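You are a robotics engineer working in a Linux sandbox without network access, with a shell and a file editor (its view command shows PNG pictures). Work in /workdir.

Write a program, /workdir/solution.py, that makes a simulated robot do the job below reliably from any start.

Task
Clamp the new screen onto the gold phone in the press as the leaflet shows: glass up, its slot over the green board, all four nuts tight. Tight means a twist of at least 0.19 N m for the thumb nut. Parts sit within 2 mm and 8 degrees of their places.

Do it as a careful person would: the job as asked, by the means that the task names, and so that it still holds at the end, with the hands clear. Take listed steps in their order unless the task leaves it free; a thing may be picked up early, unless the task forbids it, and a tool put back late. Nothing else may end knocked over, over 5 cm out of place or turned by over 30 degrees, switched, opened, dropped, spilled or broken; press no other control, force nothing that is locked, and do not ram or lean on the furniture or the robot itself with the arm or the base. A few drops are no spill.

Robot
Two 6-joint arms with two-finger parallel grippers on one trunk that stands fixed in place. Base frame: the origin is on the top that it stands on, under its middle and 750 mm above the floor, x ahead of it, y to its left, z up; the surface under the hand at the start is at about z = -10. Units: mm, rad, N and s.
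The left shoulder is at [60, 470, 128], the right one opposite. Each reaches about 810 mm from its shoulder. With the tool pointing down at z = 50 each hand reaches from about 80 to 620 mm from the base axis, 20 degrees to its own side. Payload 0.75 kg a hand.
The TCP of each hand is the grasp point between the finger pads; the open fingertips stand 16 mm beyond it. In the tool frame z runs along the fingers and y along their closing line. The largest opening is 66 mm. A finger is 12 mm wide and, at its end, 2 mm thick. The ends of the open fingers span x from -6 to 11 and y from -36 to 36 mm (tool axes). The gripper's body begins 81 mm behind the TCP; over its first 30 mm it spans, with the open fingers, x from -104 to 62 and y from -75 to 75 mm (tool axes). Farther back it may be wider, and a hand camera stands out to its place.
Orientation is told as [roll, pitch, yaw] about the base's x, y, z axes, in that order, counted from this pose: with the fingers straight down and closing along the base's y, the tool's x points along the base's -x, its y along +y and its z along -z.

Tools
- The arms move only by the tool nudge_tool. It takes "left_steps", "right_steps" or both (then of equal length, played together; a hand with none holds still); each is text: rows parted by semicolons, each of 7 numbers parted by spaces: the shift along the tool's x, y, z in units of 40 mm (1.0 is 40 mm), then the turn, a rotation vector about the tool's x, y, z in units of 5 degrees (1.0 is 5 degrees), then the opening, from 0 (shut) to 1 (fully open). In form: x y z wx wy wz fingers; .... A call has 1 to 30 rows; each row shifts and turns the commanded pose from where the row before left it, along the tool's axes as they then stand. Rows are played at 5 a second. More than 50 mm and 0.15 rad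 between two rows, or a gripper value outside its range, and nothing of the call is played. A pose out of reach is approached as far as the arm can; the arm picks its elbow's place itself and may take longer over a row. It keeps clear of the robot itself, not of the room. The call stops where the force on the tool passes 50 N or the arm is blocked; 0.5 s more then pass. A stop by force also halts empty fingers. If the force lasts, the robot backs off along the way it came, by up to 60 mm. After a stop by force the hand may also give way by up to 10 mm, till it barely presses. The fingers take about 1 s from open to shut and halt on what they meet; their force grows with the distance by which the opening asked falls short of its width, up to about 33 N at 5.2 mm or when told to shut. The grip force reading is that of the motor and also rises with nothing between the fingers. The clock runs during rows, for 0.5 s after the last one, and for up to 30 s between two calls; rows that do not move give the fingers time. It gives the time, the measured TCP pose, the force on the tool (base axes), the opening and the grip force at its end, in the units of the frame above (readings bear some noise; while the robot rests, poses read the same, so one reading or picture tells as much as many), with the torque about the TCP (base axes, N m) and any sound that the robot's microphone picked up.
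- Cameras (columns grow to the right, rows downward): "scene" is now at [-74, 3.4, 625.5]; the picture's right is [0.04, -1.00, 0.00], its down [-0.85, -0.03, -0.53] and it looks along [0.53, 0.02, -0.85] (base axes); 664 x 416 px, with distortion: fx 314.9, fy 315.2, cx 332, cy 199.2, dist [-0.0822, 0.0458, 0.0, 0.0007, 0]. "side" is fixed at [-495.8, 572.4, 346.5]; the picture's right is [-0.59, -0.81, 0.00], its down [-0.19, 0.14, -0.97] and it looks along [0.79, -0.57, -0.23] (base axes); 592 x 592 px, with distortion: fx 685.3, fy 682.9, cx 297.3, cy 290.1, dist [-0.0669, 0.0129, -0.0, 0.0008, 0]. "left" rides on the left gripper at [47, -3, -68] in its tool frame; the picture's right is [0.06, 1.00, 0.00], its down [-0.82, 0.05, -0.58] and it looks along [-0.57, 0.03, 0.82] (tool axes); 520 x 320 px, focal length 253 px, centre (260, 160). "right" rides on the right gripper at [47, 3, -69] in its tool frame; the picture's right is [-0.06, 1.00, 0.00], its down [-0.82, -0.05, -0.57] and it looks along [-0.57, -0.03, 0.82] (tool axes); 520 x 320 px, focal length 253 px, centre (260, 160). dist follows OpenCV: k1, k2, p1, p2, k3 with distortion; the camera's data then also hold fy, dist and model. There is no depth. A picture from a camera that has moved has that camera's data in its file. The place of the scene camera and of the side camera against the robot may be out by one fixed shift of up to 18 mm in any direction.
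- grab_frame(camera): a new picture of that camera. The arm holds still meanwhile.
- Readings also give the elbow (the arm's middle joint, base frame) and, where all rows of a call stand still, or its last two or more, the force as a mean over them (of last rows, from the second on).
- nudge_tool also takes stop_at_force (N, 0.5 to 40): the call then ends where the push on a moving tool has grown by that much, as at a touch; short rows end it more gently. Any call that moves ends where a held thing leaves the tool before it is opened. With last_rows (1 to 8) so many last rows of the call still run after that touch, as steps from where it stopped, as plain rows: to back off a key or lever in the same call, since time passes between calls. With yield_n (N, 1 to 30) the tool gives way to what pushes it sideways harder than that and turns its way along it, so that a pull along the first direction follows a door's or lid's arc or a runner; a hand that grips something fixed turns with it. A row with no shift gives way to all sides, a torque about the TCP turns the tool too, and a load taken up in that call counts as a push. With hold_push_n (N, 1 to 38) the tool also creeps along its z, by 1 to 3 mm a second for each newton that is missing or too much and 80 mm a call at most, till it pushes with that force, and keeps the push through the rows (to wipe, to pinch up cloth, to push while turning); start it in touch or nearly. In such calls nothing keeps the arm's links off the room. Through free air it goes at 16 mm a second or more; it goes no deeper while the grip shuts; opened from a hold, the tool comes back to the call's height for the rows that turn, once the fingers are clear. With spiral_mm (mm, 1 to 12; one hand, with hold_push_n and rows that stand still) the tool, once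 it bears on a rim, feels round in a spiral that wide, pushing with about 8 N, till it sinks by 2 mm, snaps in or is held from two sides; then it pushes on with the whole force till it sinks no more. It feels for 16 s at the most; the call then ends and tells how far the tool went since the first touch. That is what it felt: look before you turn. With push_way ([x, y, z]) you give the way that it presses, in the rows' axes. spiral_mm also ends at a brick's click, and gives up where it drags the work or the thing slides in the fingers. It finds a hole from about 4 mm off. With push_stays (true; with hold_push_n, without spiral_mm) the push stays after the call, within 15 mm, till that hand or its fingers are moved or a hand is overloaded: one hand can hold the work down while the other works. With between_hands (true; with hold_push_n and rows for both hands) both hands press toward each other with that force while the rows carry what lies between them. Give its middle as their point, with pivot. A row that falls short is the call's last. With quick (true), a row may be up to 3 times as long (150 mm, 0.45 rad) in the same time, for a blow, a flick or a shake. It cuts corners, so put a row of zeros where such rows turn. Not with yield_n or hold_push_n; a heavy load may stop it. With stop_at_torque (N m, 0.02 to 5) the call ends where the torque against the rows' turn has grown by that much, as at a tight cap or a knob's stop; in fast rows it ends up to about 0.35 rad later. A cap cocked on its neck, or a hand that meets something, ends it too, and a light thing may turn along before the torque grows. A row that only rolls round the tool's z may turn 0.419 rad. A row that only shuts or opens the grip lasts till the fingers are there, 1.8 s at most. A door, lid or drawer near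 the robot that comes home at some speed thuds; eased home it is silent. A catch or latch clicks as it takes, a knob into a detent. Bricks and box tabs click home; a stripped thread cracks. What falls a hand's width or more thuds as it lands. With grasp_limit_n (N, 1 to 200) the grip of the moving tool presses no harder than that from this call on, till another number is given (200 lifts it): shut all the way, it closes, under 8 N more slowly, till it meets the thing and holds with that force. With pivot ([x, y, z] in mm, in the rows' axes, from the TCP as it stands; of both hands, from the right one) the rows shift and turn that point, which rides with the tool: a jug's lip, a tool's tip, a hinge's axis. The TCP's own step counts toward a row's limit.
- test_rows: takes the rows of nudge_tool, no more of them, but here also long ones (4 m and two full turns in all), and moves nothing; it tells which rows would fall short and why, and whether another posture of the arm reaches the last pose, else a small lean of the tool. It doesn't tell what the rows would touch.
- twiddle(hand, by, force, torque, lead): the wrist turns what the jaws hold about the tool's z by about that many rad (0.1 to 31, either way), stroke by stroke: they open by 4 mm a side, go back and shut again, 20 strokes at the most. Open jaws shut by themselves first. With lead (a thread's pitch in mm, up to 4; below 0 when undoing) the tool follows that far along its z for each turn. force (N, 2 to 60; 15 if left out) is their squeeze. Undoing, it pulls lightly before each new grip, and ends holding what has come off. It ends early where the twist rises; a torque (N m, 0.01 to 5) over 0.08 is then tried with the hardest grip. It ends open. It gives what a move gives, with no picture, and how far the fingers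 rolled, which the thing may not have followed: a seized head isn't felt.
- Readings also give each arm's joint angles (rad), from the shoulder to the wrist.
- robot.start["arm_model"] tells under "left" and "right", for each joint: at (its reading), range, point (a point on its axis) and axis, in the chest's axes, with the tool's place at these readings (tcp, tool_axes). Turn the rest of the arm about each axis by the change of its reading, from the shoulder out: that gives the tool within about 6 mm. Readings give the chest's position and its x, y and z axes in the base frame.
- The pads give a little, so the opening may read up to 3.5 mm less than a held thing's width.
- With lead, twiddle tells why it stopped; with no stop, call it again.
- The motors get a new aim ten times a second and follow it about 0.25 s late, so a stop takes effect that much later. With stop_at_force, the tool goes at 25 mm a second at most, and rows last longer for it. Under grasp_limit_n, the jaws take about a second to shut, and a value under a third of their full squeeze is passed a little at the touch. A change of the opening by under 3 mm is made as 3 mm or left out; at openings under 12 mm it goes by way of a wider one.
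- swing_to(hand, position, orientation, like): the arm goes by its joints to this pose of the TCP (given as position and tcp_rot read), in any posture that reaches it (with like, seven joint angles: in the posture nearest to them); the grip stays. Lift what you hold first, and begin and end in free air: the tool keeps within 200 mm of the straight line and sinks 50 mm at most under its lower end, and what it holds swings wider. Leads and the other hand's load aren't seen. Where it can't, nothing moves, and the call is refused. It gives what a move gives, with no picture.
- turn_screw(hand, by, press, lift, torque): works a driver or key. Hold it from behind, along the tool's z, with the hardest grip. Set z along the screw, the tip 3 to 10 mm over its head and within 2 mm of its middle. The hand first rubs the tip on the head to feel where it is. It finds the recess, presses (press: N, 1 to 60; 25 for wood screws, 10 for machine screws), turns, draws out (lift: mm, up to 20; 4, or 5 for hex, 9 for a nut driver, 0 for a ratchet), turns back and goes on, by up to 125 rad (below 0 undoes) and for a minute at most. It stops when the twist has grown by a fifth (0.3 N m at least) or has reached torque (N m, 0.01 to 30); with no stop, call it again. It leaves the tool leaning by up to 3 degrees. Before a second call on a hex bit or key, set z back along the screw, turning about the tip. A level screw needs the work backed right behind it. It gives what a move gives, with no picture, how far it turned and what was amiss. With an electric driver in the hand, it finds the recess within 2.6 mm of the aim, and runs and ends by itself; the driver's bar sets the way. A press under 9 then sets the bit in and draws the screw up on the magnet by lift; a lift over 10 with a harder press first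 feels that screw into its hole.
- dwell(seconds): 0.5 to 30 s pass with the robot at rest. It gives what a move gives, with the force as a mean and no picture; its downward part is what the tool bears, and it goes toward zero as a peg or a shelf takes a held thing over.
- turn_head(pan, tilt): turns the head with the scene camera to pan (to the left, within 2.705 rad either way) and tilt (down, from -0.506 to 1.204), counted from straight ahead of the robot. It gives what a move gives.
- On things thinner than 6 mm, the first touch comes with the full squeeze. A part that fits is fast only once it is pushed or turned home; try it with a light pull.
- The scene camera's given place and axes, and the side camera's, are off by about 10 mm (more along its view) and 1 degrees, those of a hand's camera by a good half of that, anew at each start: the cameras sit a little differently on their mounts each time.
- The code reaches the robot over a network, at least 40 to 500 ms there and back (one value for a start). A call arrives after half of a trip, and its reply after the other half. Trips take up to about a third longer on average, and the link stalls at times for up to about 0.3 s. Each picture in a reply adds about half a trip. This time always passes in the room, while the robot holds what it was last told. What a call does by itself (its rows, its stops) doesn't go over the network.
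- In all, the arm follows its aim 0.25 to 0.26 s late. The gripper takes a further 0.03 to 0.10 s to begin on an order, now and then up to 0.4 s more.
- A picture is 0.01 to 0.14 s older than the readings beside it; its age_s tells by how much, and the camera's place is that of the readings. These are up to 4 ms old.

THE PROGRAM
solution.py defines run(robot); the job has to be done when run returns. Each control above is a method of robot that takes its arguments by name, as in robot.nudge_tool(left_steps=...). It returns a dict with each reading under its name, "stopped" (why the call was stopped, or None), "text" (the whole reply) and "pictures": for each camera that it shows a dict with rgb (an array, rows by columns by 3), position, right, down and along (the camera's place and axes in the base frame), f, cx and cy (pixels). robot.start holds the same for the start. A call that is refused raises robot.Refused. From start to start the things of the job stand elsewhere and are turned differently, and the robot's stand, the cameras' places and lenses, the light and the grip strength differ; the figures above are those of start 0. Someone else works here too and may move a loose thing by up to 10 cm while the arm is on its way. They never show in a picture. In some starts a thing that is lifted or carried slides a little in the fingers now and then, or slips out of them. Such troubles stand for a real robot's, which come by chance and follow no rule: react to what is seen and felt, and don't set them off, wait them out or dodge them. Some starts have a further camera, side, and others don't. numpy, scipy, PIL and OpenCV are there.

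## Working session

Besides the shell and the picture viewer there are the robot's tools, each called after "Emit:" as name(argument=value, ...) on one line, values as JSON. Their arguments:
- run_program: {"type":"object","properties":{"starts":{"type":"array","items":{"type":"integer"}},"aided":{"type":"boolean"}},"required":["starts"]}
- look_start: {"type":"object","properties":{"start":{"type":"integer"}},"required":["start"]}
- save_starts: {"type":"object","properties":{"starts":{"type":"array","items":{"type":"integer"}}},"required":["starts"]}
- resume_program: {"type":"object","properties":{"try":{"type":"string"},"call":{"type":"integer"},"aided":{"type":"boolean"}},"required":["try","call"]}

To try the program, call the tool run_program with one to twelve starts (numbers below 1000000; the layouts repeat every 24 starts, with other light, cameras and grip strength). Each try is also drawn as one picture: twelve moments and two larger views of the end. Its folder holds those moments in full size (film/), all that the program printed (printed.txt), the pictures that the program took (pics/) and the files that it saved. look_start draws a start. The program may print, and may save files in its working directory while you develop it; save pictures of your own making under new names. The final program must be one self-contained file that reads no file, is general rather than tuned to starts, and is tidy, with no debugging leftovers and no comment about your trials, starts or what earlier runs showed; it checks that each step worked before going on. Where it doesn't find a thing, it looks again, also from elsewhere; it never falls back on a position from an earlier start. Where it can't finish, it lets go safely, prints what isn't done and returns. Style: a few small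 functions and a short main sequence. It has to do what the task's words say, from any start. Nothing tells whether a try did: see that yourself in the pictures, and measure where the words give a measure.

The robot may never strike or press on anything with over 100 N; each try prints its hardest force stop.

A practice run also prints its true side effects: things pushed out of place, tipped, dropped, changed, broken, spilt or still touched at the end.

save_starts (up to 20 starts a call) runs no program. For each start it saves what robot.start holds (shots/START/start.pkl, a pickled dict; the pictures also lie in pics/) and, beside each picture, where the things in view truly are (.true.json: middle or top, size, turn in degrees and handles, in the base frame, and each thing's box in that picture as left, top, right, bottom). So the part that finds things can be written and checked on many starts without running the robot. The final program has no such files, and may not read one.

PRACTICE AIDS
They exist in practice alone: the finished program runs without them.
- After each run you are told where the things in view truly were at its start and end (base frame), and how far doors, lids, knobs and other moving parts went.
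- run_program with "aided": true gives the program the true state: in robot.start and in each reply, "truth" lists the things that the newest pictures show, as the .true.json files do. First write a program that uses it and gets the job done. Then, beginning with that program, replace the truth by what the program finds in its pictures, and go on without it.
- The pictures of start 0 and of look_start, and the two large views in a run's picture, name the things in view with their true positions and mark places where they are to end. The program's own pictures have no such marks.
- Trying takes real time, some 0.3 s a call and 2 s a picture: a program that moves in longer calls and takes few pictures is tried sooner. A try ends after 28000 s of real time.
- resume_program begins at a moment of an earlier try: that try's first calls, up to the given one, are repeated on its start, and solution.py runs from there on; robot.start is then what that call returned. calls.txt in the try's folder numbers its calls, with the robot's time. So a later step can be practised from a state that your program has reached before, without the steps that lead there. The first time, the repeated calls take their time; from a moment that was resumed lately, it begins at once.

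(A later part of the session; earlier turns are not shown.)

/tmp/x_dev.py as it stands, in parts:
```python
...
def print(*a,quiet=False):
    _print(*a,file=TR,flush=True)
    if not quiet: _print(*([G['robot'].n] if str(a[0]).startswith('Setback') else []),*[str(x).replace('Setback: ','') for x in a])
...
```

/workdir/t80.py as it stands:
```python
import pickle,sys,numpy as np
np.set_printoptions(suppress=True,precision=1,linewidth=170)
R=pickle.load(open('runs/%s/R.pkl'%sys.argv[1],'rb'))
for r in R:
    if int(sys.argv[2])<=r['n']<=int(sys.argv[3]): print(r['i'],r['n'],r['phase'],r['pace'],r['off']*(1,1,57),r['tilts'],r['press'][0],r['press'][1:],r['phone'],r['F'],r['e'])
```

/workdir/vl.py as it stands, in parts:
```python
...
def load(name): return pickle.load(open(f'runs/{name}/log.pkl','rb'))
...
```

Emit:
run_program(starts=[4,6,8,9,10,11,12,13,15,17,55,23], aided=true)

```text
start 4: the program ran to its end; ended at 1162 s after 789 calls; force stops 0; side effects: press phone is still touched; picture: runs/058_start4/film.png
truly, at the start (base frame, mm): press base middle [245.0, -78.0, 29.0], turned -95.0 degrees; brass peg middle [429.0, 153.0, 10.0], turned -156.0 degrees; brass peg middle [128.0, 207.0, 10.0], turned -93.0 degrees; brass peg middle [332.0, 102.0, 10.0], turned 103.0 degrees; brass peg middle [100.0, 74.0, 10.0], turned 91.0 degrees; brass peg middle [369.0, 1.0, 10.0], turned -179.0 degrees; brass peg middle [322.0, 151.0, 10.0], turned -160.0 degrees; gold phone middle [325.0, -245.0, -5.0], turned -27.0 degrees; new screen middle [126.0, -258.0, 3.0], turned -3.0 degrees; blue rubber pad middle [210.0, -558.0, -6.0], turned -91.0 degrees; pressure plate middle [408.0, -482.0, -4.0], turned -1.0 degrees; red clamp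 bar middle [365.0, -105.0, -4.0], turned -8.0 degrees; red clamp bar middle [64.0, -112.0, -4.0], turned 65.0 degrees; yellow washer middle [295.0, 245.0, -6.0], turned -149.0 degrees; yellow washer middle [432.0, -66.0, -6.0], turned -31.0 degrees; yellow washer middle [93.0, 13.0, -6.0], turned 161.0 degrees
truly, at the end (base frame, mm): press base middle [245.0, -78.0, 29.0], turned -96.0 degrees; brass peg middle [202.0, -126.0, 14.0], turned -51.0 degrees; brass peg middle [252.0, -7.0, 14.0], turned -80.0 degrees; brass peg middle [213.0, -22.0, 14.0], turned 38.0 degrees; brass peg middle [237.0, -149.0, 14.0], turned -20.0 degrees; brass peg middle [277.0, -134.0, 14.0], turned 159.0 degrees; brass peg middle [288.0, -30.0, 14.0], turned -175.0 degrees; gold phone middle [245.0, -80.0, 41.0], turned 84.0 degrees; new screen middle [126.0, -258.0, 3.0], turned -3.0 degrees; blue rubber pad middle [210.0, -558.0, -6.0], turned -91.0 degrees; pressure plate middle [408.0, -482.0, -4.0], turned -1.0 degrees; red clamp bar middle [365.0, -105.0, -4.0], turned -8.0 degrees; red clamp bar middle [64.0, -112.0, -4.0], turned 65.0 degrees; yellow washer middle [295.0, 245.0, -6.0], turned -149.0 degrees; yellow washer middle [432.0, -66.0, -6.0], turned -31.0 degrees; yellow washer middle [93.0, 13.0, -6.0], turned 161.0 degrees
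cycles 29 pegs 6 tilt 0
end: fitted 6 call 789 t 1560 cpu 68

start 6: the program ran to its end; ended at 709 s after 360 calls; force stops 0; side effects: press phone is still touched; picture: runs/058_start6/film.png
truly, at the start (base frame, mm): press base middle [258.0, -45.0, 32.0], turned 5.0 degrees; brass peg middle [322.0, 207.0, 15.0], turned 165.0 degrees; brass peg middle [407.0, -41.0, 15.0], turned -118.0 degrees; brass peg middle [419.0, 301.0, 15.0], turned 149.0 degrees; brass peg middle [371.0, 32.0, 15.0], turned 150.0 degrees; brass peg middle [476.0, -90.0, 15.0], turned 154.0 degrees; brass peg middle [338.0, 65.0, 15.0], turned 84.0 degrees; gold phone middle [175.0, -193.0, 2.0], turned -139.0 degrees; new screen middle [235.0, -317.0, 11.0], turned 3.0 degrees; blue rubber pad middle [308.0, -542.0, 1.0], turned 59.0 degrees; pressure plate middle [415.0, -454.0, 3.0], turned 100.0 degrees; red clamp bar middle [415.0, -167.0, 3.0], turned -1.0 degrees; red clamp bar middle [468.0, -302.0, 3.0], turned -113.0 degrees; yellow washer middle [173.0, 237.0, 1.0], turned -22.0 degrees; yellow washer middle [410.0, 178.0, 1.0], turned -94.0 degrees; yellow washer middle [401.0, 112.0, 1.0], turned -142.0 degrees
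truly, at the end (base frame, mm): press base middle [258.0, -45.0, 32.0], turned 5.0 degrees; brass peg middle [208.0, -14.0, 19.0], turned -124.0 degrees; brass peg middle [213.0, -83.0, 19.0], turned 174.0 degrees; brass peg middle [302.0, -6.0, 19.0], turned -20.0 degrees; brass peg middle [308.0, -75.0, 19.0], turned -39.0 degrees; brass peg middle [323.0, -39.0, 19.0], turned -164.0 degrees; brass peg middle [193.0, -50.0, 19.0], turned 75.0 degrees; gold phone middle [259.0, -41.0, 45.0], turned -174.0 degrees; new screen middle [235.0, -317.0, 11.0], turned 3.0 degrees; blue rubber pad middle [308.0, -542.0, 1.0], turned 59.0 degrees; pressure plate middle [415.0, -454.0, 3.0], turned 100.0 degrees; red clamp bar middle [415.0, -167.0, 3.0], turned -1.0 degrees; red clamp bar middle [468.0, -302.0, 3.0], turned -113.0 degrees; yellow washer middle [173.0, 237.0, 1.0], turned -22.0 degrees; yellow washer middle [410.0, 178.0, 1.0], turned -94.0 degrees; yellow washer middle [401.0, 112.0, 1.0], turned -142.0 degrees
cycles 3 pegs 6 tilt 7
end: fitted 6 call 360 t 680 cpu 55

start 8: the program ran to its end; ended at 793 s after 494 calls; force stops 0; side effects: none; picture: runs/058_start8/film.png
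truly, at the start (base frame, mm): press base middle [288.0, -22.0, 31.0], turned -91.0 degrees; brass peg middle [474.0, 194.0, 14.0], turned 121.0 degrees; brass peg middle [404.0, -67.0, 14.0], turned 38.0 degrees; brass peg middle [180.0, -59.0, 14.0], turned 40.0 degrees; brass peg middle [148.0, 68.0, 14.0], turned -78.0 degrees; brass peg middle [351.0, 161.0, 14.0], turned -115.0 degrees; brass peg middle [355.0, 103.0, 14.0], turned -170.0 degrees; gold phone middle [350.0, -178.0, 1.0], turned -13.0 degrees; new screen middle [224.0, -317.0, 9.0], turned 36.0 degrees; blue rubber pad middle [259.0, -457.0, 0.0], turned 161.0 degrees; pressure plate middle [485.0, -408.0, 1.0], turned -52.0 degrees; red clamp bar middle [417.0, 8.0, 1.0], turned -135.0 degrees; red clamp bar middle [84.0, -138.0, 1.0], turned 151.0 degrees; yellow washer middle [338.0, -253.0, 0.0], turned -33.0 degrees; yellow washer middle [359.0, 317.0, 0.0], turned -115.0 degrees; yellow washer middle [445.0, 153.0, 0.0], turned 160.0 degrees
truly, at the end (base frame, mm): press base middle [288.0, -21.0, 31.0], turned -91.0 degrees; brass peg middle [254.0, 26.0, 17.0], turned 45.0 degrees; brass peg middle [287.0, -86.0, 17.0], turned 44.0 degrees; brass peg middle [321.0, -69.0, 17.0], turned 10.0 degrees; brass peg middle [253.0, -68.0, 17.0], turned -58.0 degrees; brass peg middle [289.0, 44.0, 17.0], turned -136.0 degrees; brass peg middle [323.0, 26.0, 17.0], turned -170.0 degrees; gold phone middle [288.0, -21.0, 17.0], turned 89.0 degrees; new screen middle [224.0, -317.0, 9.0], turned 36.0 degrees; blue rubber pad middle [259.0, -457.0, 0.0], turned 161.0 degrees; pressure plate middle [485.0, -408.0, 1.0], turned -52.0 degrees; red clamp bar middle [417.0, 8.0, 1.0], turned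 -135.0 degrees; red clamp bar middle [84.0, -138.0, 1.0], turned 151.0 degrees; yellow washer middle [338.0, -253.0, 0.0], turned -33.0 degrees; yellow washer middle [359.0, 317.0, 0.0], turned -115.0 degrees; yellow washer middle [445.0, 153.0, 0.0], turned 160.0 degrees
   !! stopped 494  row 9 (right hand): the held thing left the tool; the commanded pose is now the
rm was stopped: %s" % (self.name, self.stopped))
<run_path>.Trouble: the right arm was stopped: stopped in row 9 (right hand): the held thing left the tool; the commanded pose is now the measured one

cycles 10 pegs 6 tilt 0
end: fitted 6 call 494 t 877 cpu 60

start 9: the program ran to its end; ended at 873 s after 548 calls; force stops 0; side effects: none; picture: runs/058_start9/film.png
truly, at the start (base frame, mm): press base middle [263.0, -115.0, 33.0], turned -92.0 degrees; brass peg middle [182.0, 129.0, 14.0], turned 165.0 degrees; brass peg middle [427.0, 139.0, 14.0], turned -117.0 degrees; brass peg middle [101.0, 29.0, 14.0], turned -163.0 degrees; brass peg middle [160.0, 93.0, 14.0], turned -137.0 degrees; brass peg middle [399.0, 32.0, 14.0], turned -15.0 degrees; brass peg middle [361.0, -121.0, 14.0], turned 4.0 degrees; gold phone middle [357.0, -282.0, -1.0], turned 128.0 degrees; new screen middle [158.0, -283.0, 6.0], turned 9.0 degrees; blue rubber pad middle [273.0, -496.0, -2.0], turned -17.0 degrees; pressure plate middle [430.0, -539.0, 0.0], turned -143.0 degrees; red clamp bar middle [446.0, -346.0, 0.0], turned 179.0 degrees; red clamp bar middle [410.0, -64.0, 0.0], turned -72.0 degrees; yellow washer middle [108.0, 114.0, -2.0], turned 114.0 degrees; yellow washer middle [378.0, 207.0, -2.0], turned -59.0 degrees; yellow washer middle [446.0, 192.0, -2.0], turned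 -122.0 degrees
truly, at the end (base frame, mm): press base middle [263.0, -115.0, 33.0], turned -92.0 degrees; brass peg middle [305.0, -62.0, 18.0], turned 132.0 degrees; brass peg middle [267.0, -41.0, 18.0], turned -107.0 degrees; brass peg middle [222.0, -167.0, 18.0], turned -106.0 degrees; brass peg middle [300.0, -170.0, 18.0], turned -149.0 degrees; brass peg middle [226.0, -60.0, 18.0], turned -78.0 degrees; brass peg middle [260.0, -189.0, 18.0], turned -72.0 degrees; gold phone middle [263.0, -115.0, 17.0], turned -92.0 degrees; new screen middle [158.0, -283.0, 6.0], turned 9.0 degrees; blue rubber pad middle [273.0, -496.0, -2.0], turned -17.0 degrees; pressure plate middle [430.0, -539.0, 0.0], turned -143.0 degrees; red clamp bar middle [446.0, -346.0, 0.0], turned 179.0 degrees; red clamp bar middle [410.0, -64.0, 0.0], turned -72.0 degrees; yellow washer middle [108.0, 114.0, -2.0], turned 114.0 degrees; yellow washer middle [378.0, 207.0, -2.0], turned -59.0 degrees; yellow washer middle [446.0, 192.0, -2.0], turned -122.0 degrees
   !! stopped 548  row 17 (right hand): the held thing left the tool; the commanded pose is now th
m was stopped: %s" % (self.name, self.stopped))
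<run_path>.Trouble: the right arm was stopped: stopped in row 17 (right hand): the held thing left the tool; the commanded pose is now the measured one

cycles 10 pegs 6 tilt 0
end: fitted 6 call 548 t 902 cpu 65

start 10: the program ran to its end; ended at 1154 s after 798 calls; force stops 0; side effects: press phone is still touched; picture: runs/058_start10/film.png
truly, at the start (base frame, mm): press base middle [287.0, 31.0, 31.0], turned -85.0 degrees; brass peg middle [304.0, 224.0, 14.0], turned 170.0 degrees; brass peg middle [167.0, 130.0, 14.0], turned 42.0 degrees; brass peg middle [148.0, -57.0, 14.0], turned -174.0 degrees; brass peg middle [442.0, 164.0, 14.0], turned 46.0 degrees; brass peg middle [199.0, -3.0, 14.0], turned -155.0 degrees; brass peg middle [322.0, 335.0, 14.0], turned -109.0 degrees; gold phone middle [235.0, -147.0, 0.0], turned -4.0 degrees; new screen middle [405.0, -193.0, 9.0], turned 26.0 degrees; blue rubber pad middle [168.0, -331.0, -1.0], turned 26.0 degrees; pressure plate middle [487.0, -346.0, 1.0], turned -153.0 degrees; red clamp bar middle [400.0, 73.0, 1.0], turned 40.0 degrees; red clamp bar middle [381.0, -107.0, 1.0], turned 78.0 degrees; yellow washer middle [384.0, 212.0, -1.0], turned 4.0 degrees; yellow washer middle [59.0, 304.0, -1.0], turned -68.0 degrees; yellow washer middle [158.0, -18.0, -1.0], turned -59.0 degrees
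truly, at the end (base frame, mm): press base middle [288.0, 35.0, 31.0], turned -86.0 degrees; brass peg middle [257.0, -15.0, 17.0], turned -40.0 degrees; brass peg middle [283.0, 101.0, 17.0], turned 58.0 degrees; brass peg middle [293.0, -30.0, 17.0], turned -162.0 degrees; brass peg middle [319.0, 85.0, 17.0], turned 50.0 degrees; brass peg middle [326.0, -10.0, 17.0], turned -59.0 degrees; brass peg middle [250.0, 80.0, 17.0], turned -162.0 degrees; gold phone middle [288.0, 33.0, 42.0], turned 95.0 degrees; new screen middle [405.0, -193.0, 9.0], turned 26.0 degrees; blue rubber pad middle [168.0, -331.0, -1.0], turned 26.0 degrees; pressure plate middle [487.0, -346.0, 1.0], turned -153.0 degrees; red clamp bar middle [400.0, 73.0, 1.0], turned 40.0 degrees; red clamp bar middle [381.0, -107.0, 1.0], turned 78.0 degrees; yellow washer middle [384.0, 212.0, -1.0], turned 4.0 degrees; yellow washer middle [59.0, 304.0, -1.0], turned -68.0 degrees; yellow washer middle [158.0, -18.0, -1.0], turned -59.0 degrees
cycles 29 pegs 6 tilt 0
end: fitted 6 call 798 t 1550 cpu 67

start 11: the program ran to its end; ended at 1145 s after 736 calls; force stops 0; side effects: press phone is still touched; picture: runs/058_start11/film.png
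truly, at the start (base frame, mm): press base middle [286.0, -55.0, 34.0], turned -96.0 degrees; brass peg middle [372.0, 201.0, 17.0], turned 140.0 degrees; brass peg middle [434.0, 183.0, 17.0], turned 23.0 degrees; brass peg middle [361.0, 324.0, 17.0], turned -31.0 degrees; brass peg middle [421.0, 240.0, 17.0], turned 142.0 degrees; brass peg middle [167.0, -65.0, 17.0], turned 153.0 degrees; brass peg middle [360.0, 274.0, 17.0], turned 95.0 degrees; gold phone middle [288.0, -218.0, 3.0], turned 174.0 degrees; new screen middle [363.0, -332.0, 11.0], turned -13.0 degrees; blue rubber pad middle [236.0, -452.0, 2.0], turned -129.0 degrees; pressure plate middle [521.0, -481.0, 4.0], turned 35.0 degrees; red clamp bar middle [134.0, -165.0, 4.0], turned 156.0 degrees; red clamp bar middle [425.0, -146.0, 4.0], turned 161.0 degrees; yellow washer middle [395.0, -233.0, 2.0], turned 33.0 degrees; yellow washer middle [392.0, -38.0, 2.0], turned 37.0 degrees; yellow washer middle [444.0, 29.0, 2.0], turned 151.0 degrees
truly, at the end (base frame, mm): press base middle [287.0, -55.0, 34.0], turned -96.0 degrees; brass peg middle [293.0, 12.0, 21.0], turned 129.0 degrees; brass peg middle [327.0, -10.0, 21.0], turned 130.0 degrees; brass peg middle [317.0, -107.0, 21.0], turned 27.0 degrees; brass peg middle [257.0, -3.0, 21.0], turned 39.0 degrees; brass peg middle [280.0, -122.0, 21.0], turned 129.0 degrees; brass peg middle [247.0, -100.0, 21.0], turned 41.0 degrees; gold phone middle [286.0, -56.0, 46.0], turned -96.0 degrees; new screen middle [363.0, -332.0, 11.0], turned -13.0 degrees; blue rubber pad middle [236.0, -452.0, 2.0], turned -129.0 degrees; pressure plate middle [521.0, -481.0, 4.0], turned 35.0 degrees; red clamp bar middle [134.0, -165.0, 4.0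], turned 156.0 degrees; red clamp bar middle [425.0, -146.0, 4.0], turned 161.0 degrees; yellow washer middle [395.0, -233.0, 2.0], turned 33.0 degrees; yellow washer middle [392.0, -38.0, 2.0], turned 37.0 degrees; yellow washer middle [444.0, 29.0, 2.0], turned 151.0 degrees
cycles 26 pegs 6 tilt 1
end: fitted 6 call 736 t 1539 cpu 61

start 12: the program ran to its end; ended at 801 s after 497 calls; force stops 0; side effects: none; picture: runs/058_start12/film.png
truly, at the start (base frame, mm): press base middle [254.0, -18.0, 31.0], turned -90.0 degrees; brass peg middle [302.0, 374.0, 12.0], turned -161.0 degrees; brass peg middle [323.0, 211.0, 12.0], turned -137.0 degrees; brass peg middle [112.0, 212.0, 12.0], turned 175.0 degrees; brass peg middle [269.0, 341.0, 12.0], turned 164.0 degrees; brass peg middle [312.0, 93.0, 12.0], turned 161.0 degrees; brass peg middle [144.0, 16.0, 12.0], turned 93.0 degrees; gold phone middle [65.0, -163.0, -3.0], turned -126.0 degrees; new screen middle [236.0, -192.0, 5.0], turned -9.0 degrees; blue rubber pad middle [326.0, -425.0, -4.0], turned 86.0 degrees; pressure plate middle [516.0, -262.0, -2.0], turned -56.0 degrees; red clamp bar middle [413.0, -24.0, -2.0], turned -106.0 degrees; red clamp bar middle [380.0, -216.0, -2.0], turned 6.0 degrees; yellow washer middle [386.0, 153.0, -4.0], turned -165.0 degrees; yellow washer middle [93.0, -35.0, -4.0], turned -74.0 degrees; yellow washer middle [331.0, 137.0, -4.0], turned -38.0 degrees
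truly, at the end (base frame, mm): press base middle [254.0, -17.0, 31.0], turned -90.0 degrees; brass peg middle [217.0, 36.0, 16.0], turned 74.0 degrees; brass peg middle [293.0, 36.0, 16.0], turned -156.0 degrees; brass peg middle [255.0, 56.0, 16.0], turned -169.0 degrees; brass peg middle [215.0, -71.0, 16.0], turned -103.0 degrees; brass peg middle [293.0, -71.0, 16.0], turned 143.0 degrees; brass peg middle [254.0, -91.0, 16.0], turned 26.0 degrees; gold phone middle [254.0, -18.0, 15.0], turned -90.0 degrees; new screen middle [236.0, -192.0, 5.0], turned -9.0 degrees; blue rubber pad middle [326.0, -425.0, -4.0], turned 86.0 degrees; pressure plate middle [516.0, -262.0, -2.0], turned -56.0 degrees; red clamp bar middle [413.0, -24.0, -2.0], turned -106.0 degrees; red clamp bar middle [380.0, -216.0, -2.0], turned 6.0 degrees; yellow washer middle [386.0, 153.0, -4.0], turned -165.0 degrees; yellow washer middle [93.0, -35.0, -4.0], turned -74.0 degrees; yellow washer middle [331.0, 137.0, -4.0], turned -38.0 degrees
   !! stopped 497  row 5 (right hand): the held thing left the tool; the commanded pose is now the
rm was stopped: %s" % (self.name, self.stopped))
<run_path>.Trouble: the right arm was stopped: stopped in row 5 (right hand): the held thing left the tool; the commanded pose is now the measured one

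cycles 7 pegs 6 tilt 0
end: fitted 6 call 497 t 800 cpu 57

start 13: the program ran to its end; ended at 1236 s after 750 calls; force stops 0; side effects: press phone is still touched; picture: runs/058_start13/film.png
truly, at the start (base frame, mm): press base middle [297.0, -30.0, 33.0], turned -92.0 degrees; brass peg middle [211.0, 77.0, 15.0], turned -105.0 degrees; brass peg middle [422.0, 324.0, 15.0], turned -66.0 degrees; brass peg middle [455.0, -28.0, 15.0], turned -97.0 degrees; brass peg middle [410.0, 128.0, 15.0], turned -130.0 degrees; brass peg middle [196.0, -120.0, 15.0], turned -161.0 degrees; brass peg middle [498.0, 135.0, 15.0], turned -144.0 degrees; gold phone middle [347.0, -202.0, 1.0], turned 87.0 degrees; new screen middle [206.0, -288.0, 8.0], turned 0.0 degrees; blue rubber pad middle [254.0, -427.0, -1.0], turned 18.0 degrees; pressure plate middle [449.0, -346.0, 2.0], turned 22.0 degrees; red clamp bar middle [139.0, 31.0, 2.0], turned -143.0 degrees; red clamp bar middle [468.0, -168.0, 2.0], turned -159.0 degrees; yellow washer middle [432.0, 175.0, -1.0], turned -49.0 degrees; yellow washer middle [349.0, 107.0, -1.0], turned 101.0 degrees; yellow washer middle [383.0, -73.0, -1.0], turned 106.0 degrees
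truly, at the end (base frame, mm): press base middle [297.0, -29.0, 33.0], turned -92.0 degrees; brass peg middle [336.0, 21.0, 19.0], turned -106.0 degrees; brass peg middle [262.0, 23.0, 19.0], turned -169.0 degrees; brass peg middle [332.0, -81.0, 19.0], turned -77.0 degrees; brass peg middle [299.0, 41.0, 19.0], turned -175.0 degrees; brass peg middle [295.0, -100.0, 19.0], turned -170.0 degrees; brass peg middle [259.0, -79.0, 19.0], turned -147.0 degrees; gold phone middle [294.0, -30.0, 45.0], turned 88.0 degrees; new screen middle [206.0, -288.0, 8.0], turned 0.0 degrees; blue rubber pad middle [254.0, -427.0, -1.0], turned 18.0 degrees; pressure plate middle [449.0, -346.0, 2.0], turned 22.0 degrees; red clamp bar middle [139.0, 31.0, 2.0], turned -143.0 degrees; red clamp bar middle [468.0, -168.0, 2.0], turned -159.0 degrees; yellow washer middle [432.0, 175.0, -1.0], turned -49.0 degrees; yellow washer middle [349.0, 107.0, -1.0], turned 101.0 degrees; yellow washer middle [383.0, -73.0, -1.0], turned 106.0 degrees
cycles 29 pegs 6 tilt 0
end: fitted 6 call 750 t 1557 cpu 62

start 15: the program ran to its end; ended at 1243 s after 777 calls; force stops 0; side effects: press phone is still touched; picture: runs/058_start15/film.png
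truly, at the start (base frame, mm): press base middle [191.0, -33.0, 38.0], turned 171.0 degrees; brass peg middle [412.0, -32.0, 19.0], turned 143.0 degrees; brass peg middle [394.0, 26.0, 19.0], turned 124.0 degrees; brass peg middle [70.0, 134.0, 19.0], turned 118.0 degrees; brass peg middle [424.0, 174.0, 19.0], turned -14.0 degrees; brass peg middle [321.0, -140.0, 19.0], turned 93.0 degrees; brass peg middle [361.0, 371.0, 19.0], turned 68.0 degrees; gold phone middle [540.0, -408.0, 4.0], turned 51.0 degrees; new screen middle [218.0, -295.0, 12.0], turned -26.0 degrees; blue rubber pad middle [415.0, -408.0, 3.0], turned 85.0 degrees; pressure plate middle [65.0, -267.0, 5.0], turned -73.0 degrees; red clamp bar middle [411.0, -137.0, 5.0], turned 6.0 degrees; red clamp bar middle [541.0, -241.0, 5.0], turned -88.0 degrees; yellow washer middle [154.0, 261.0, 3.0], turned -40.0 degrees; yellow washer middle [294.0, 260.0, 3.0], turned -97.0 degrees; yellow washer middle [428.0, 111.0, 3.0], turned 100.0 degrees
truly, at the end (base frame, mm): press base middle [191.0, -33.0, 38.0], turned 171.0 degrees; brass peg middle [238.0, -79.0, 23.0], turned -23.0 degrees; brass peg middle [250.0, -2.0, 23.0], turned 93.0 degrees; brass peg middle [118.0, -21.0, 23.0], turned 157.0 degrees; brass peg middle [144.0, 14.0, 23.0], turned 36.0 degrees; brass peg middle [264.0, -44.0, 23.0], turned 131.0 degrees; brass peg middle [132.0, -63.0, 23.0], turned 46.0 degrees; gold phone middle [192.0, -32.0, 51.0], turned -9.0 degrees; new screen middle [218.0, -295.0, 12.0], turned -26.0 degrees; blue rubber pad middle [415.0, -408.0, 3.0], turned 85.0 degrees; pressure plate middle [65.0, -267.0, 5.0], turned -73.0 degrees; red clamp bar middle [411.0, -137.0, 5.0], turned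 6.0 degrees; red clamp bar middle [541.0, -241.0, 5.0], turned -88.0 degrees; yellow washer middle [154.0, 261.0, 3.0], turned -40.0 degrees; yellow washer middle [294.0, 260.0, 3.0], turned -97.0 degrees; yellow washer middle [428.0, 111.0, 3.0], turned 100.0 degrees
cycles 29 pegs 6 tilt 0
end: fitted 6 call 777 t 1582 cpu 72

start 17: the program ran to its end; ended at 1459 s after 818 calls; force stops 0; side effects: press phone is still touched; picture: runs/058_start17/film.png
truly, at the start (base frame, mm): press base middle [283.0, -45.0, 30.0], turned -92.0 degrees; brass peg middle [339.0, 108.0, 11.0], turned -125.0 degrees; brass peg middle [177.0, -16.0, 11.0], turned -6.0 degrees; brass peg middle [386.0, -13.0, 11.0], turned -120.0 degrees; brass peg middle [84.0, 130.0, 11.0], turned -56.0 degrees; brass peg middle [468.0, 16.0, 11.0], turned -67.0 degrees; brass peg middle [115.0, -45.0, 11.0], turned -115.0 degrees; gold phone middle [129.0, -214.0, -3.0], turned -60.0 degrees; new screen middle [275.0, -284.0, 4.0], turned 15.0 degrees; blue rubber pad middle [247.0, -419.0, -4.0], turned 96.0 degrees; pressure plate middle [433.0, -466.0, -2.0], turned -107.0 degrees; red clamp bar middle [452.0, -187.0, -2.0], turned -178.0 degrees; red clamp bar middle [385.0, -304.0, -2.0], turned -170.0 degrees; yellow washer middle [424.0, -63.0, -4.0], turned -21.0 degrees; yellow washer middle [71.0, 138.0, -4.0], turned -25.0 degrees; yellow washer middle [132.0, 154.0, -4.0], turned 63.0 degrees
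truly, at the end (base frame, mm): press base middle [283.0, -45.0, 30.0], turned -92.0 degrees; brass peg middle [292.0, 30.0, 16.0], turned -75.0 degrees; brass peg middle [281.0, -118.0, 16.0], turned 12.0 degrees; brass peg middle [319.0, -100.0, 16.0], turned -134.0 degrees; brass peg middle [246.0, 9.0, 16.0], turned -78.0 degrees; brass peg middle [105.0, -90.0, -1.0], turned -43.0 degrees; brass peg middle [323.0, 7.0, 16.0], turned -137.0 degrees; gold phone middle [284.0, -46.0, 43.0], turned -92.0 degrees; new screen middle [275.0, -284.0, 4.0], turned 15.0 degrees; blue rubber pad middle [247.0, -419.0, -4.0], turned 96.0 degrees; pressure plate middle [433.0, -466.0, -2.0], turned -107.0 degrees; red clamp bar middle [452.0, -187.0, -2.0], turned -178.0 degrees; red clamp bar middle [385.0, -304.0, -2.0], turned -170.0 degrees; yellow washer middle [424.0, -63.0, -4.0], turned -21.0 degrees; yellow washer middle [71.0, 138.0, -4.0], turned -25.0 degrees; yellow washer middle [132.0, 154.0, -4.0], turned 63.0 degrees
EJECT 407 6 -> 5 open p2 [-1.1  0.9  0.8] grip<new<fit_in<install [(76, -132, 7, 90)]
EJECT 722 5 -> 4 regrip grip<new<fit_in<install [(-76, 6, 23, 2), (51, -176, 7, 90)]
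cycles 27 pegs 4 tilt 1
end: fitted 6 call 818 t 1612 cpu 67

start 55: the program ran to its end; ended at 870 s after 582 calls; force stops 0; side effects: none; picture: runs/058_start55/film.png
truly, at the start (base frame, mm): press base middle [275.0, -86.0, 37.0], turned -98.0 degrees; brass peg middle [132.0, -196.0, 18.0], turned 50.0 degrees; brass peg middle [169.0, 45.0, 18.0], turned 120.0 degrees; brass peg middle [357.0, 94.0, 18.0], turned -45.0 degrees; brass peg middle [400.0, 111.0, 18.0], turned 163.0 degrees; brass peg middle [142.0, 114.0, 18.0], turned 112.0 degrees; brass peg middle [354.0, -223.0, 18.0], turned 138.0 degrees; gold phone middle [40.0, -139.0, 4.0], turned -83.0 degrees; new screen middle [206.0, -330.0, 12.0], turned 6.0 degrees; blue rubber pad middle [248.0, -496.0, 3.0], turned 109.0 degrees; pressure plate middle [516.0, -495.0, 5.0], turned -145.0 degrees; red clamp bar middle [381.0, -95.0, 5.0], turned -6.0 degrees; red clamp bar middle [408.0, -281.0, 5.0], turned -1.0 degrees; yellow washer middle [219.0, -232.0, 3.0], turned 89.0 degrees; yellow washer middle [92.0, 190.0, 3.0], turned 60.0 degrees; yellow washer middle [289.0, 221.0, 3.0], turned -103.0 degrees
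truly, at the end (base frame, mm): press base middle [276.0, -86.0, 37.0], turned -98.0 degrees; brass peg middle [266.0, -157.0, 22.0], turned 30.0 degrees; brass peg middle [306.0, -142.0, 22.0], turned 126.0 degrees; brass peg middle [320.0, -40.0, 22.0], turned -53.0 degrees; brass peg middle [231.0, -132.0, 22.0], turned 141.0 degrees; brass peg middle [245.0, -29.0, 22.0], turned 68.0 degrees; brass peg middle [285.0, -16.0, 22.0], turned 162.0 degrees; gold phone middle [276.0, -85.0, 21.0], turned -98.0 degrees; new screen middle [206.0, -330.0, 12.0], turned 6.0 degrees; blue rubber pad middle [248.0, -496.0, 3.0], turned 109.0 degrees; pressure plate middle [516.0, -495.0, 5.0], turned -145.0 degrees; red clamp bar middle [381.0, -95.0, 5.0], turned -6.0 degrees; red clamp bar middle [408.0, -281.0, 5.0], turned -1.0 degrees; yellow washer middle [219.0, -232.0, 3.0], turned 89.0 degrees; yellow washer middle [92.0, 190.0, 3.0], turned 60.0 degrees; yellow washer middle [289.0, 221.0, 3.0], turned -103.0 degrees
   !! stopped 582  row 7 (right hand): the held thing left the tool; the commanded pose is now the
rm was stopped: %s" % (self.name, self.stopped))
<run_path>.Trouble: the right arm was stopped: stopped in row 7 (right hand): the held thing left the tool; the commanded pose is now the measured one

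cycles 15 pegs 6 tilt 0
end: fitted 6 call 582 t 1016 cpu 60

start 23: the program ran to its end; ended at 823 s after 478 calls; force stops 0; side effects: none; picture: runs/058_start23/film.png
truly, at the start (base frame, mm): press base middle [341.0, -26.0, 30.0], turned 81.0 degrees; brass peg middle [120.0, -33.0, 12.0], turned -163.0 degrees; brass peg middle [444.0, -103.0, 12.0], turned -70.0 degrees; brass peg middle [425.0, 239.0, 12.0], turned 179.0 degrees; brass peg middle [482.0, 181.0, 12.0], turned 87.0 degrees; brass peg middle [161.0, -55.0, 12.0], turned 34.0 degrees; brass peg middle [257.0, 330.0, 12.0], turned 45.0 degrees; gold phone middle [157.0, -175.0, -3.0], turned 169.0 degrees; new screen middle [201.0, -278.0, 5.0], turned -8.0 degrees; blue rubber pad middle [237.0, -444.0, -4.0], turned 137.0 degrees; pressure plate middle [421.0, -341.0, -2.0], turned -173.0 degrees; red clamp bar middle [112.0, 66.0, -2.0], turned -23.0 degrees; red clamp bar middle [368.0, -225.0, -2.0], turned -99.0 degrees; yellow washer middle [189.0, 188.0, -4.0], turned -1.0 degrees; yellow washer middle [94.0, 171.0, -4.0], turned 172.0 degrees; yellow washer middle [337.0, 115.0, -4.0], turned -76.0 degrees
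truly, at the end (base frame, mm): press base middle [340.0, -25.0, 30.0], turned 82.0 degrees; brass peg middle [295.0, -71.0, 16.0], turned -113.0 degrees; brass peg middle [366.0, -149.0, -1.0], turned 75.0 degrees; brass peg middle [310.0, 32.0, 16.0], turned 60.0 degrees; brass peg middle [385.0, 21.0, 16.0], turned 96.0 degrees; brass peg middle [370.0, -82.0, 16.0], turned 5.0 degrees; brass peg middle [350.0, 46.0, 16.0], turned 6.0 degrees; gold phone middle [341.0, -27.0, 15.0], turned -98.0 degrees; new screen middle [201.0, -278.0, 5.0], turned -8.0 degrees; blue rubber pad middle [237.0, -444.0, -4.0], turned 137.0 degrees; pressure plate middle [421.0, -341.0, -2.0], turned -173.0 degrees; red clamp bar middle [112.0, 66.0, -2.0], turned -23.0 degrees; red clamp bar middle [368.0, -225.0, -2.0], turned -99.0 degrees; yellow washer middle [189.0, 188.0, -4.0], turned -1.0 degrees; yellow washer middle [94.0, 171.0, -4.0], turned 172.0 degrees; yellow washer middle [337.0, 115.0, -4.0], turned -76.0 degrees
EJECT 363 6 -> 5 open p2 [-0.4 -0.1 -0. ] grip<new<fit_in<install [(-116, -42, 6, 90)]
   !! stopped 476  row 2 (right hand): the held thing left the tool; the commanded pose is now the
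"solution.py", line 1797, in new
    o=old(*a,**k)
  File "solution.py", line 1321, in look
    raise Trouble("the %s is not in the hand" % self.part)
<run_path>.Trouble: the phone is not in the hand

cycles 7 pegs 5 tilt 0
end: fitted 6 call 478 t 819 cpu 59
```

```bash
cd /workdir; python3 t80.py 058_start17 400 408; python3 t80.py 058_start23 356 364; python3 t80.py 058_start6 345 360; cat > t81.py <<'E'
import pickle,glob,numpy as np
from collections import defaultdict
D=defaultdict(list)
for f in glob.glob('runs/058_*/R.pkl'):
    for r in pickle.load(open(f,'rb')): D[r['phase'],r['pace']].append((max(r['tilts']),r['F'],r['press'][2],r['phone'],r['e'][2]))
for k in sorted(D): a=np.array(D[k]); print(k,len(a),np.bincount(a[:,0].astype(int)),'F%.1f'%a[:,1].mean(),'ptilt',a[:,2].max(),'z %.1f %.1f'%(a[:,4].mean(),a[:,4].std()))
E
python3 t81.py
```

```text
1 402 hover 2.5 [-1.1  0.9  0.8] [0, 0, 0, 0, 0, 0] [283.0, -45.0, 30.0] (-92.0, 0) 0 -2.5 [-0.9  1.6 32.2]
1 403 down0 2.5 [-1.1  0.9  0.8] [0, 0, 0, 0, 0, 0] [283.0, -45.0, 30.0] (-92.0, 0) 1 2.4 [-0.8  0.4 23.2]
1 404 down1 2.5 [-1.1  0.9  0.8] [0, 0, 0, 0, 0, 0] [283.0, -45.0, 30.0] (-92.0, 0) 0 1.4 [ 0.6  0.6 11.9]
1 405 down2 2.5 [-1.1  0.9  0.8] [0, 0, 0, 0, 0, 0] [283.0, -45.0, 30.0] (-92.0, 0) 0 5.1 [0.1 0.8 1.9]
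1 406 relax 2.5 [-1.1  0.9  0.8] [0, 0, 3, 0, 0, 0] [283.0, -45.0, 30.0] (-92.0, 0) 0 6.3 [-0.8  1.3  0.9]
1 407 open 2.5 [-1.1  0.9  0.8] [0, 0, 0, 0, 0] [283.0, -45.0, 30.0] (-92.0, 0) 0 2.9 [ 0.1  1.6 -0. ]
0 358 hover 2.5 [-0.4 -0.1 -0. ] [0, 0, 0, 0, 0, 0] [340.0, -25.0, 30.0] (82.0, 0) 0 -2.2 [-0.5 -0.1 24.2]
0 359 down0 2.5 [-0.4 -0.1 -0. ] [0, 0, 0, 0, 0, 0] [340.0, -25.0, 30.0] (82.0, 0) 1 1.3 [-1.9  0.5 23.3]
0 360 down1 2.5 [-0.4 -0.1 -0. ] [0, 0, 0, 0, 0, 1] [340.0, -25.0, 30.0] (82.0, 0) 0 -0.3 [-1.1 -0.2 13.9]
0 361 down2 2.5 [-0.4 -0.1 -0. ] [0, 0, 0, 0, 0, 5] [340.0, -25.0, 30.0] (82.0, 0) 1 2.2 [-1.9  0.7  5.6]
0 362 relax 2.5 [-0.4 -0.1 -0. ] [0, 0, 0, 0, 0, 5] [340.0, -25.0, 30.0] (82.0, 0) 1 2.4 [-1.7  0.7  5. ]
0 363 open 2.5 [-0.4 -0.1 -0. ] [0, 0, 0, 0, 6] [340.0, -26.0, 30.0] (82.0, 0) 0 2.6 [-2.1  0.8  5. ]
1 349 regrip 35 [0.3 1.4 0.9] [0, 3, 0, 0, 0, 0] [258.0, -45.0, 32.0] (5.0, 0) 0 0.3 [0.5 0.5 1.2]
1 350 lift 35 [0.3 1.4 0.9] [0, 0, 0, 0, 0, 0] [258.0, -45.0, 32.0] (5.0, 0) 0 -6.9 [ 1.1  0.6 26.5]
2 356 hover 2.5 [-0.1 -1.1  1.4] [0, 0, 0, 0, 0, 0] [258.0, -45.0, 32.0] (5.0, 0) 0 -1.6 [-0.5 -2.4 28.6]
2 357 down0 2.5 [-0.1 -1.1  1.4] [0, 0, 1, 0, 0, 0] [258.0, -45.0, 32.0] (5.0, 0) 1 5.9 [-1.5 -3.7 21.6]
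2 358 down1 2.5 [-0.1 -1.1  1.4] [8, 0, 0, 0, 0, 0] [258.0, -45.0, 32.0] (5.0, 0) 7 7.0 [-1.9 -4.4 16.8]
2 359 lift 2.5 [-0.1 -1.1  1.4] [0, 0, 0, 0, 0, 0] [258.0, -45.0, 32.0] (5.0, 0) 7 -7.2 [-1.6 -3.8 27.4]
('down0', 2.5) 105 [83 12  2  3  1  2  1  1] F2.4 ptilt 0.0 z 22.1 2.1
('down0', 35) 116 [82 16  8  4  1  4  0  1] F2.4 ptilt 0.0 z 21.8 2.1
('down1', 2.5) 105 [21 12 12 11  9 16 19  4  1] F2.3 ptilt 0.0 z 10.9 1.9
('down1', 35) 116 [22 12 11 12 11 23 18  6  1] F2.3 ptilt 0.0 z 10.8 1.6
('down2', 2.5) 104 [36 10  1  9  4 13 25  4  2] F5.6 ptilt 0.0 z 2.0 1.1
('down2', 35) 116 [33  5  7  3  8 20 27 13] F5.5 ptilt 0.0 z 1.9 0.9
('hover', 2.5) 105 [105] F-2.2 ptilt 0.0 z 30.1 1.8
('hover', 35) 116 [115   0   0   0   0   0   0   0   0   1] F-2.3 ptilt 0.0 z 30.2 1.7
('lift', 2.5) 103 [102   0   0   0   0   0   0   0   0   1] F-6.1 ptilt 0.0 z 29.1 1.6
('lift', 35) 114 [114] F-6.0 ptilt 0.0 z 28.8 1.4
('open', 2.5) 102 [78  2  6  2  6  4  2  1  1] F2.6 ptilt 0.0 z 1.3 1.0
('open', 35) 115 [86  2  3  5  7  4  6  2] F2.5 ptilt 0.0 z 1.2 0.9
('regrip', 2.5) 102 [63 15  6  3  0  4  7  2  0  1  1] F2.3 ptilt 0.0 z 1.4 0.4
('regrip', 35) 115 [82  5  5  4  2  8  8  1] F2.2 ptilt 0.0 z 1.3 0.4
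('relax', 2.5) 102 [34 12  1  6  4 19 20  5  1] F5.5 ptilt 0.0 z 1.6 0.8
('relax', 35) 115 [33  7  9  5 11 18 24  8] F5.5 ptilt 0.0 z 1.5 0.8
```

```bash
cd /workdir && cat > t82.py <<'E'
import pickle,glob,numpy as np
for f in sorted(glob.glob('runs/058_*/R.pkl')):
    R=pickle.load(open(f,'rb')); s=pickle.load(open(f.replace('R.pkl','log.pkl'),'rb'))['scale']
    H=[r for r in R if r['phase']=='hover']
    print(f[9:17],'%.1f'%(23*s),np.int32(H[0]['zs']),np.int32(H[-1]['zs']))
E
python3 t82.py; for s in 17 23; do echo == $s; grep -B12 "CONFIRM peg" runs/058_start$s/trace.txt | grep "lower\|CONFIRM" | sed 's/  */ /g' | cut -c1-90; done; python3 t80.py 058_start17 380 401 | cut -c1-75
```

```text
start10/ 21.9 [21 21 21 21 21 21] [21 21 21 21 21 21]
start11/ 22.4 [22 22 22 22 22 22] [22 22 22 22 22 22]
start12/ 24.5 [23 23 23 23 23 23] [23 23 23 23 23 23]
start13/ 23.5 [23 23 23 23 23 23] [23 23 23 23 23 23]
start15/ 24.6 [24 24 24 24 24 24] [24 24 24 24 24 24]
start17/ 24.3 [24 24 24 24 24 24] [24 24 24 24]
start23/ 23.9 [23 23 23 23 23 23] [23 23 23 23 23]
start4/R 24.0 [23 23 23 23 23 23] [23 23 23 23 23 23]
start55/ 23.9 [22 22 22 22 22 22] [22 22 22 22 22 22]
start6/R 21.8 [21 21 21 21 21 21] [21 21 21 21 21 21]
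start8/R 21.7 [20 20 20 20 20 20] [20 20 20 20 20 20]
start9/R 24.7 [24 24 24 24 24 24] [24 24 24 24 24 24]
== 17
 115 lower z28.4 [ 0.4 -0.9 0.9 -0.2 -0.1 -0. ] F [ 0.8 -2.4 3.7]
 116 lower z19.4 [ 0.3 -0.8 1.7 0.1 0.1 0.2] F [ 0.4 -0.7 6.7]
 122 CONFIRM peg [-0.7 -0.3 -0.1]
 161 lower z27.8 [ 1.3 -2. 3.2 -0.5 -0.3 0. ] F [ 0.2 -0.5 2.2]
 162 lower z25.8 [ 1.6 -2.1 1.9 -0.6 -0.3 0. ] F [ 1.8 -1. 2.2]
 163 lower z18.8 [ 0.1 -0.1 3.4 0.2 -0. -0. ] F [-0.5 3.1 3.2]
 164 lower z16.8 [ 0.2 -0.1 3.1 0. 0. -0. ] F [0.2 1.3 3.9]
 170 CONFIRM peg [-0.2 0.1 -0.1]
 213 lower z30.3 [ 1. 1.4 1.1 0.1 -0.1 0. ] F [1.5 0.2 3.1]
 214 lower z21.3 [ 0.5 -0.1 2. -0.3 0.1 -0. ] F [ 1.3 -0.1 5.4]
 220 CONFIRM peg [-0.3 0. -0.2]
 257 lower z25.9 [-0.4 -0.2 2.7 -0.2 -0.2 -0. ] F [-0.4 2.8 2. ]
 258 lower z23.9 [-0.4 -0.2 4.8 -0.1 -0.2 -0. ] F [-1.2 2.8 2.9]
 259 lower z21.9 [ 0. -0.7 4.3 -0.1 -0.2 -0. ] F [ 0.5 -0.5 1.9]
 260 lower z16.9 [0.2 0. 3.6 0.1 0.1 0. ] F [ 0.4 -1.2 2.8]
 261 lower z14.9 [ 0.1 -0.2 4.2 0.2 -0. -0. ] F [0.8 1. 3.3]
 267 CONFIRM peg [-0.1 0.3 -0.1]
 287 lower z28.5 [ 0.8 -0. 2.3 0.2 -0.2 -0.1] F [0.6 1.3 3.3]
 288 lower z19.4 [ 0.7 0.4 2.6 -0.1 0. 0.1] F [0.7 1.1 3.3]
 289 lower z17.4 [ 0.9 0.4 3.6 0. -0.2 0. ] F [1.6 2.1 6.3]
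 295 CONFIRM peg [-0.1 -0. -0.1]
 318 lower z29.9 [ 0.1 1.9 2.2 0.7 0. -0.2] F [-0.4 2.8 4. ]
 319 lower z20.9 [0.3 0.6 2. 0.2 0.3 0. ] F [-1.3 -2.7 9. ]
 325 CONFIRM peg [ 0.3 -0.3 -0.1]
== 23
 120 lower z27.1 [ 0. -0.3 2.9 -0.2 -0.2 0. ] F [ 1.2 -2.1 2.4]
 121 lower z25.1 [-0. 0.4 0.1 0.1 0.1 -0.1] F [-3.2 5.6 -0.8]
 122 lower z18.2 [ 0. -0.1 3.3 0.1 0. 0. ] F [ 0.9 -3.3 3.6]
 123 lower z16.2 [ 0.2 -0.2 4.1 -0. -0. 0. ] F [ 1.2 -3.1 5.7]
 129 CONFIRM peg [ 0.1 0.3 -0.1]
 171 lower z29.8 [ 0.5 0.8 2.4 0.1 -0.2 0. ] F [ 1.4 -0.1 2.5]
 172 lower z20.9 [ 0.2 0.2 2.5 0.1 -0.1 0. ] F [1.5 0.1 4.2]
 178 CONFIRM peg [-0. 0.1 -0.1]
 211 lower z25.0 [ 0.6 0.8 1.4 0.1 -0.1 -0. ] F [ 1.3 -0.5 2.4]
 212 lower z16.1 [-0.1 -0.2 5.3 -0.2 0.1 0. ] F [-1. -1.7 9.7]
 218 CONFIRM peg [ 0.1 0.2 -0.1]
 258 lower z25.7 [-0.6 1.5 1.9 0.3 -0. 0. ] F [-1. 1. 2.9]
 259 lower z16.9 [ 0.2 -0.3 6.1 0.2 -0.1 -0.1] F [ 0.5 1.6 13.3]
 265 CONFIRM peg [-0.1 -0.1 -0.1]
 289 lower z28.9 [ 0.5 -0.3 2.1 0. -0.1 -0. ] F [ 0.5 -0.9 3. ]
 290 lower z20.0 [-0.2 -0.4 1.4 0.1 0. 0.3] F [ 1.2 -2. 3.1]
 296 CONFIRM peg [ 0.1 -0.5 -0. ]
 319 lower z30.4 [ 0.4 0.3 2.5 -0. -0.3 -0.2] F [ 0.9 -1. 4.6]
 320 lower z21.5 [ 0.6 -0.4 1.9 0.1 -0. 0. ] F [-1.8 2.4 5.2]
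 326 CONFIRM peg [ 0. -0. -0.1]
0 387 hover 2.5 [ 1.1 -0.6 -0.1] [0, 0, 0, 0, 0, 0] [283.0, -45.0, 30.0] (-
0 388 down0 2.5 [ 1.1 -0.6 -0.1] [0, 0, 0, 0, 0, 0] [283.0, -45.0, 30.0] (-
0 389 down1 2.5 [ 1.1 -0.6 -0.1] [0, 0, 0, 0, 0, 0] [283.0, -45.0, 30.0] (-
0 390 down2 2.5 [ 1.1 -0.6 -0.1] [0, 0, 0, 0, 0, 0] [283.0, -45.0, 30.0] (-
0 391 relax 2.5 [ 1.1 -0.6 -0.1] [0, 0, 0, 0, 0, 0] [283.0, -45.0, 30.0] (-
0 392 open 2.5 [ 1.1 -0.6 -0.1] [0, 0, 0, 0, 0, 0] [283.0, -45.0, 30.0] (-9
0 397 regrip 2.5 [ 1.1 -0.6 -0.1] [0, 3, 0, 0, 0, 0] [283.0, -45.0, 30.0] (
0 398 lift 2.5 [ 1.1 -0.6 -0.1] [0, 0, 0, 0, 0, 0] [283.0, -45.0, 30.0] (-9
```

```bash
cd /workdir; for s in 49 96 55 63; do echo == $s; cut -c1-150 runs/051_start$s/printed.txt | head -14; grep "toppled peg \[\| peg \[.*cost" runs/051_start$s/trace.txt | tail -n +7 | head -12 | cut -c1-120; done
```

```text
== 49
  STOCK 335 8 -> 7
   350 toppled peg [ 197. -161.] q0.81 right (0.45, 0) cost 17.9 RELAY [ 178.9 -105. ]
585 a pose is out of the left arm's reach.
856 a pose is out of the left arm's reach.
1082 a pose is out of the left arm's reach.
1301 a pose is out of the left arm's reach.
1526 a pose is out of the left arm's reach.
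1747 a pose is out of the left arm's reach.
1968 a pose is out of the left arm's reach.
2191 a pose is out of the left arm's reach.
Stopping, since a step failed again and again.
Not done: a peg is not in its place; a pad is not in its place; a plate is not in its place; a bar is not in its place; a washer is not in its place; 
end: fitted 7 call 2194 t 1473 cpu 309 pe1.3 ph1.3 sc1.7
   350 toppled peg [ 197. -161.] q0.81 right (0.45, 0) cost 17.9 RELAY [ 178.9 -105. ]
== 96
   243 toppled peg [342. 265.] q0.69 left (0.6, 0) cost 6.4 RELAY [410.  35.]
  STOCK 404 8 -> 7
716 no grasp takes a peg to its place.
1032 no grasp takes a peg to its place.
1351 no grasp takes a peg to its place.
1666 no grasp takes a peg to its place.
   1707 toppled peg [ 312. -216.] q0.27 right (0.72, 0) cost 9.7 RELAY [410.  35.]
   1747 toppled peg [ 312. -216.] q0.25 right (0.6, 0) cost 9.6 RELAY [410.  35.]
2068 no grasp takes a peg to its place.
2387 no grasp takes a peg to its place.
   2427 toppled peg [ 312. -216.] q0.27 right (0.6, 0) cost 9.5 RELAY [410.  35.]
2741 no grasp takes a peg to its place.
   2792 toppled peg [192. 455.] q0.25 left (0.6, 0) cost 10.0 RELAY [410.  35.]
3107 no grasp takes a peg to its place.
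   303 peg [340. 180.] q1.00 left (0, 0) cost 3.4 
   1707 toppled peg [ 312. -216.] q0.27 right (0.72, 0) cost 9.7 RELAY [410.  35.]
   1747 toppled peg [ 312. -216.] q0.25 right (0.6, 0) cost 9.6 RELAY [410.  35.]
   2427 toppled peg [ 312. -216.] q0.27 right (0.6, 0) cost 9.5 RELAY [410.  35.]
   2792 toppled peg [192. 455.] q0.25 left (0.6, 0) cost 10.0 RELAY [410.  35.]
== 55
   !! note 348 heard: thud
  STOCK 356 7 -> 3
   406 toppled peg [ 183. -164.] q0.59 right (0.72, 0) cost 7.0 RELAY [165. -70.]
   511 toppled peg [176. -59.] q0.64 right (-0.15, 0) cost 3.6 RELAY [ 165.  -160.7]
   582 toppled peg [ 159. -140.] q0.77 right (0.45, 0) cost 10.5 RELAY [165. -70.]
1277 no grasp takes a peg to its place.
1800 the peg is not in the hand.
2383 no grasp takes a peg to its place.
   2427 toppled peg [237. 349.] q0.41 left (0.6, 0) cost 7.8 RELAY [165. -70.]
   2534 toppled peg [239. 349.] q0.39 left (-0.15, 0) cost 10.4 RELAY [ 165.  -125.7]
2540 the peg is not under the hand.
3121 no grasp takes a peg to its place.
   3223 toppled peg [247. -71.] q0.34 right (-0.15, 0) cost 13.4 RELAY [ 165.  -125.7]
4339 no grasp takes a peg to its place.
   406 toppled peg [ 183. -164.] q0.59 right (0.72, 0) cost 7.0 RELAY [165. -70.]
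   511 toppled peg [176. -59.] q0.64 right (-0.15, 0) cost 3.6 RELAY [ 165.  -160.7]
   582 toppled peg [ 159. -140.] q0.77 right (0.45, 0) cost 10.5 RELAY [165. -70.]
   652 peg [164. -67.] q0.88 right (0, 0) cost 5.2 
   1786 peg [ 86. 196.] q0.75 left (0.3, 0) cost 12.4 
   2427 toppled peg [237. 349.] q0.41 left (0.6, 0) cost 7.8 RELAY [165. -70.]
   2534 toppled peg [239. 349.] q0.39 left (-0.15, 0) cost 10.4 RELAY [ 165.  -125.7]
   3223 toppled peg [247. -71.] q0.34 right (-0.15, 0) cost 13.4 RELAY [ 165.  -125.7]
   3766 peg [173. -25.] q0.79 right (0.3, 0) cost 14.6 
   5412 peg [173. -25.] q0.76 right (0.3, 0) cost 14.5 
== 63
370 the phone does not lie on its seat.
  STOCK 437 7 -> 4
   513 toppled peg [130. -18.] q0.62 left (0, 0) cost 5.6 RELAY [213.5  70. ]
   584 toppled peg [234.  74.] q0.77 left (0.6, 0) cost 6.6 RELAY [ 200. -140.]
677 the peg lies too far off in the hand.
822 the peg does not go in.
   878 toppled peg [259. 404.] q0.27 left (0.72, 0) cost 8.7 RELAY [ 200. -140.]
   882 toppled peg [243.  55.] q0.82 right (-0.15, 0) cost 6.5 RELAY [ 178.5 -140. ]
   947 toppled peg [ 199. -141.] q0.74 right (0.6, 0) cost 9.3 RELAY [235.  70.]
1272 no grasp takes a peg to its place.
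   1329 toppled peg [183. -58.] q0.30 left (-0.3, 0) cost 11.8 RELAY [213.5  70. ]
1336 the peg is not under the hand.
   1392 toppled peg [255. 405.] q0.28 left (-0.3, 0) cost 6.7 RELAY [213.5  70. ]
1399 the peg is not under the hand.
   513 toppled peg [130. -18.] q0.62 left (0, 0) cost 5.6 RELAY [213.5  70. ]
   584 toppled peg [234.  74.] q0.77 left (0.6, 0) cost 6.6 RELAY [ 200. -140.]
   666 peg [130. 103.] q0.99 left (0, 0) cost 4.8 
   742 peg [234.  70.] q0.99 left (0, 0) cost 4.8 
   878 toppled peg [259. 404.] q0.27 left (0.72, 0) cost 8.7 RELAY [ 200. -140.]
   882 toppled peg [243.  55.] q0.82 right (-0.15, 0) cost 6.5 RELAY [ 178.5 -140. ]
   947 toppled peg [ 199. -141.] q0.74 right (0.6, 0) cost 9.3 RELAY [235.  70.]
   1015 peg [ 271. -176.] q0.98 right (0, 0) cost 7.9 
   1329 toppled peg [183. -58.] q0.30 left (-0.3, 0) cost 11.8 RELAY [213.5  70. ]
   1392 toppled peg [255. 405.] q0.28 left (-0.3, 0) cost 6.7 RELAY [213.5  70. ]
   1457 toppled peg [276. 404.] q0.19 left (0, 0) cost 5.4 RELAY [213.5  70. ]
   1518 toppled peg [195.  -6.] q0.32 left (-0.15, 0) cost 12.9 RELAY [213.5  70. ]
```

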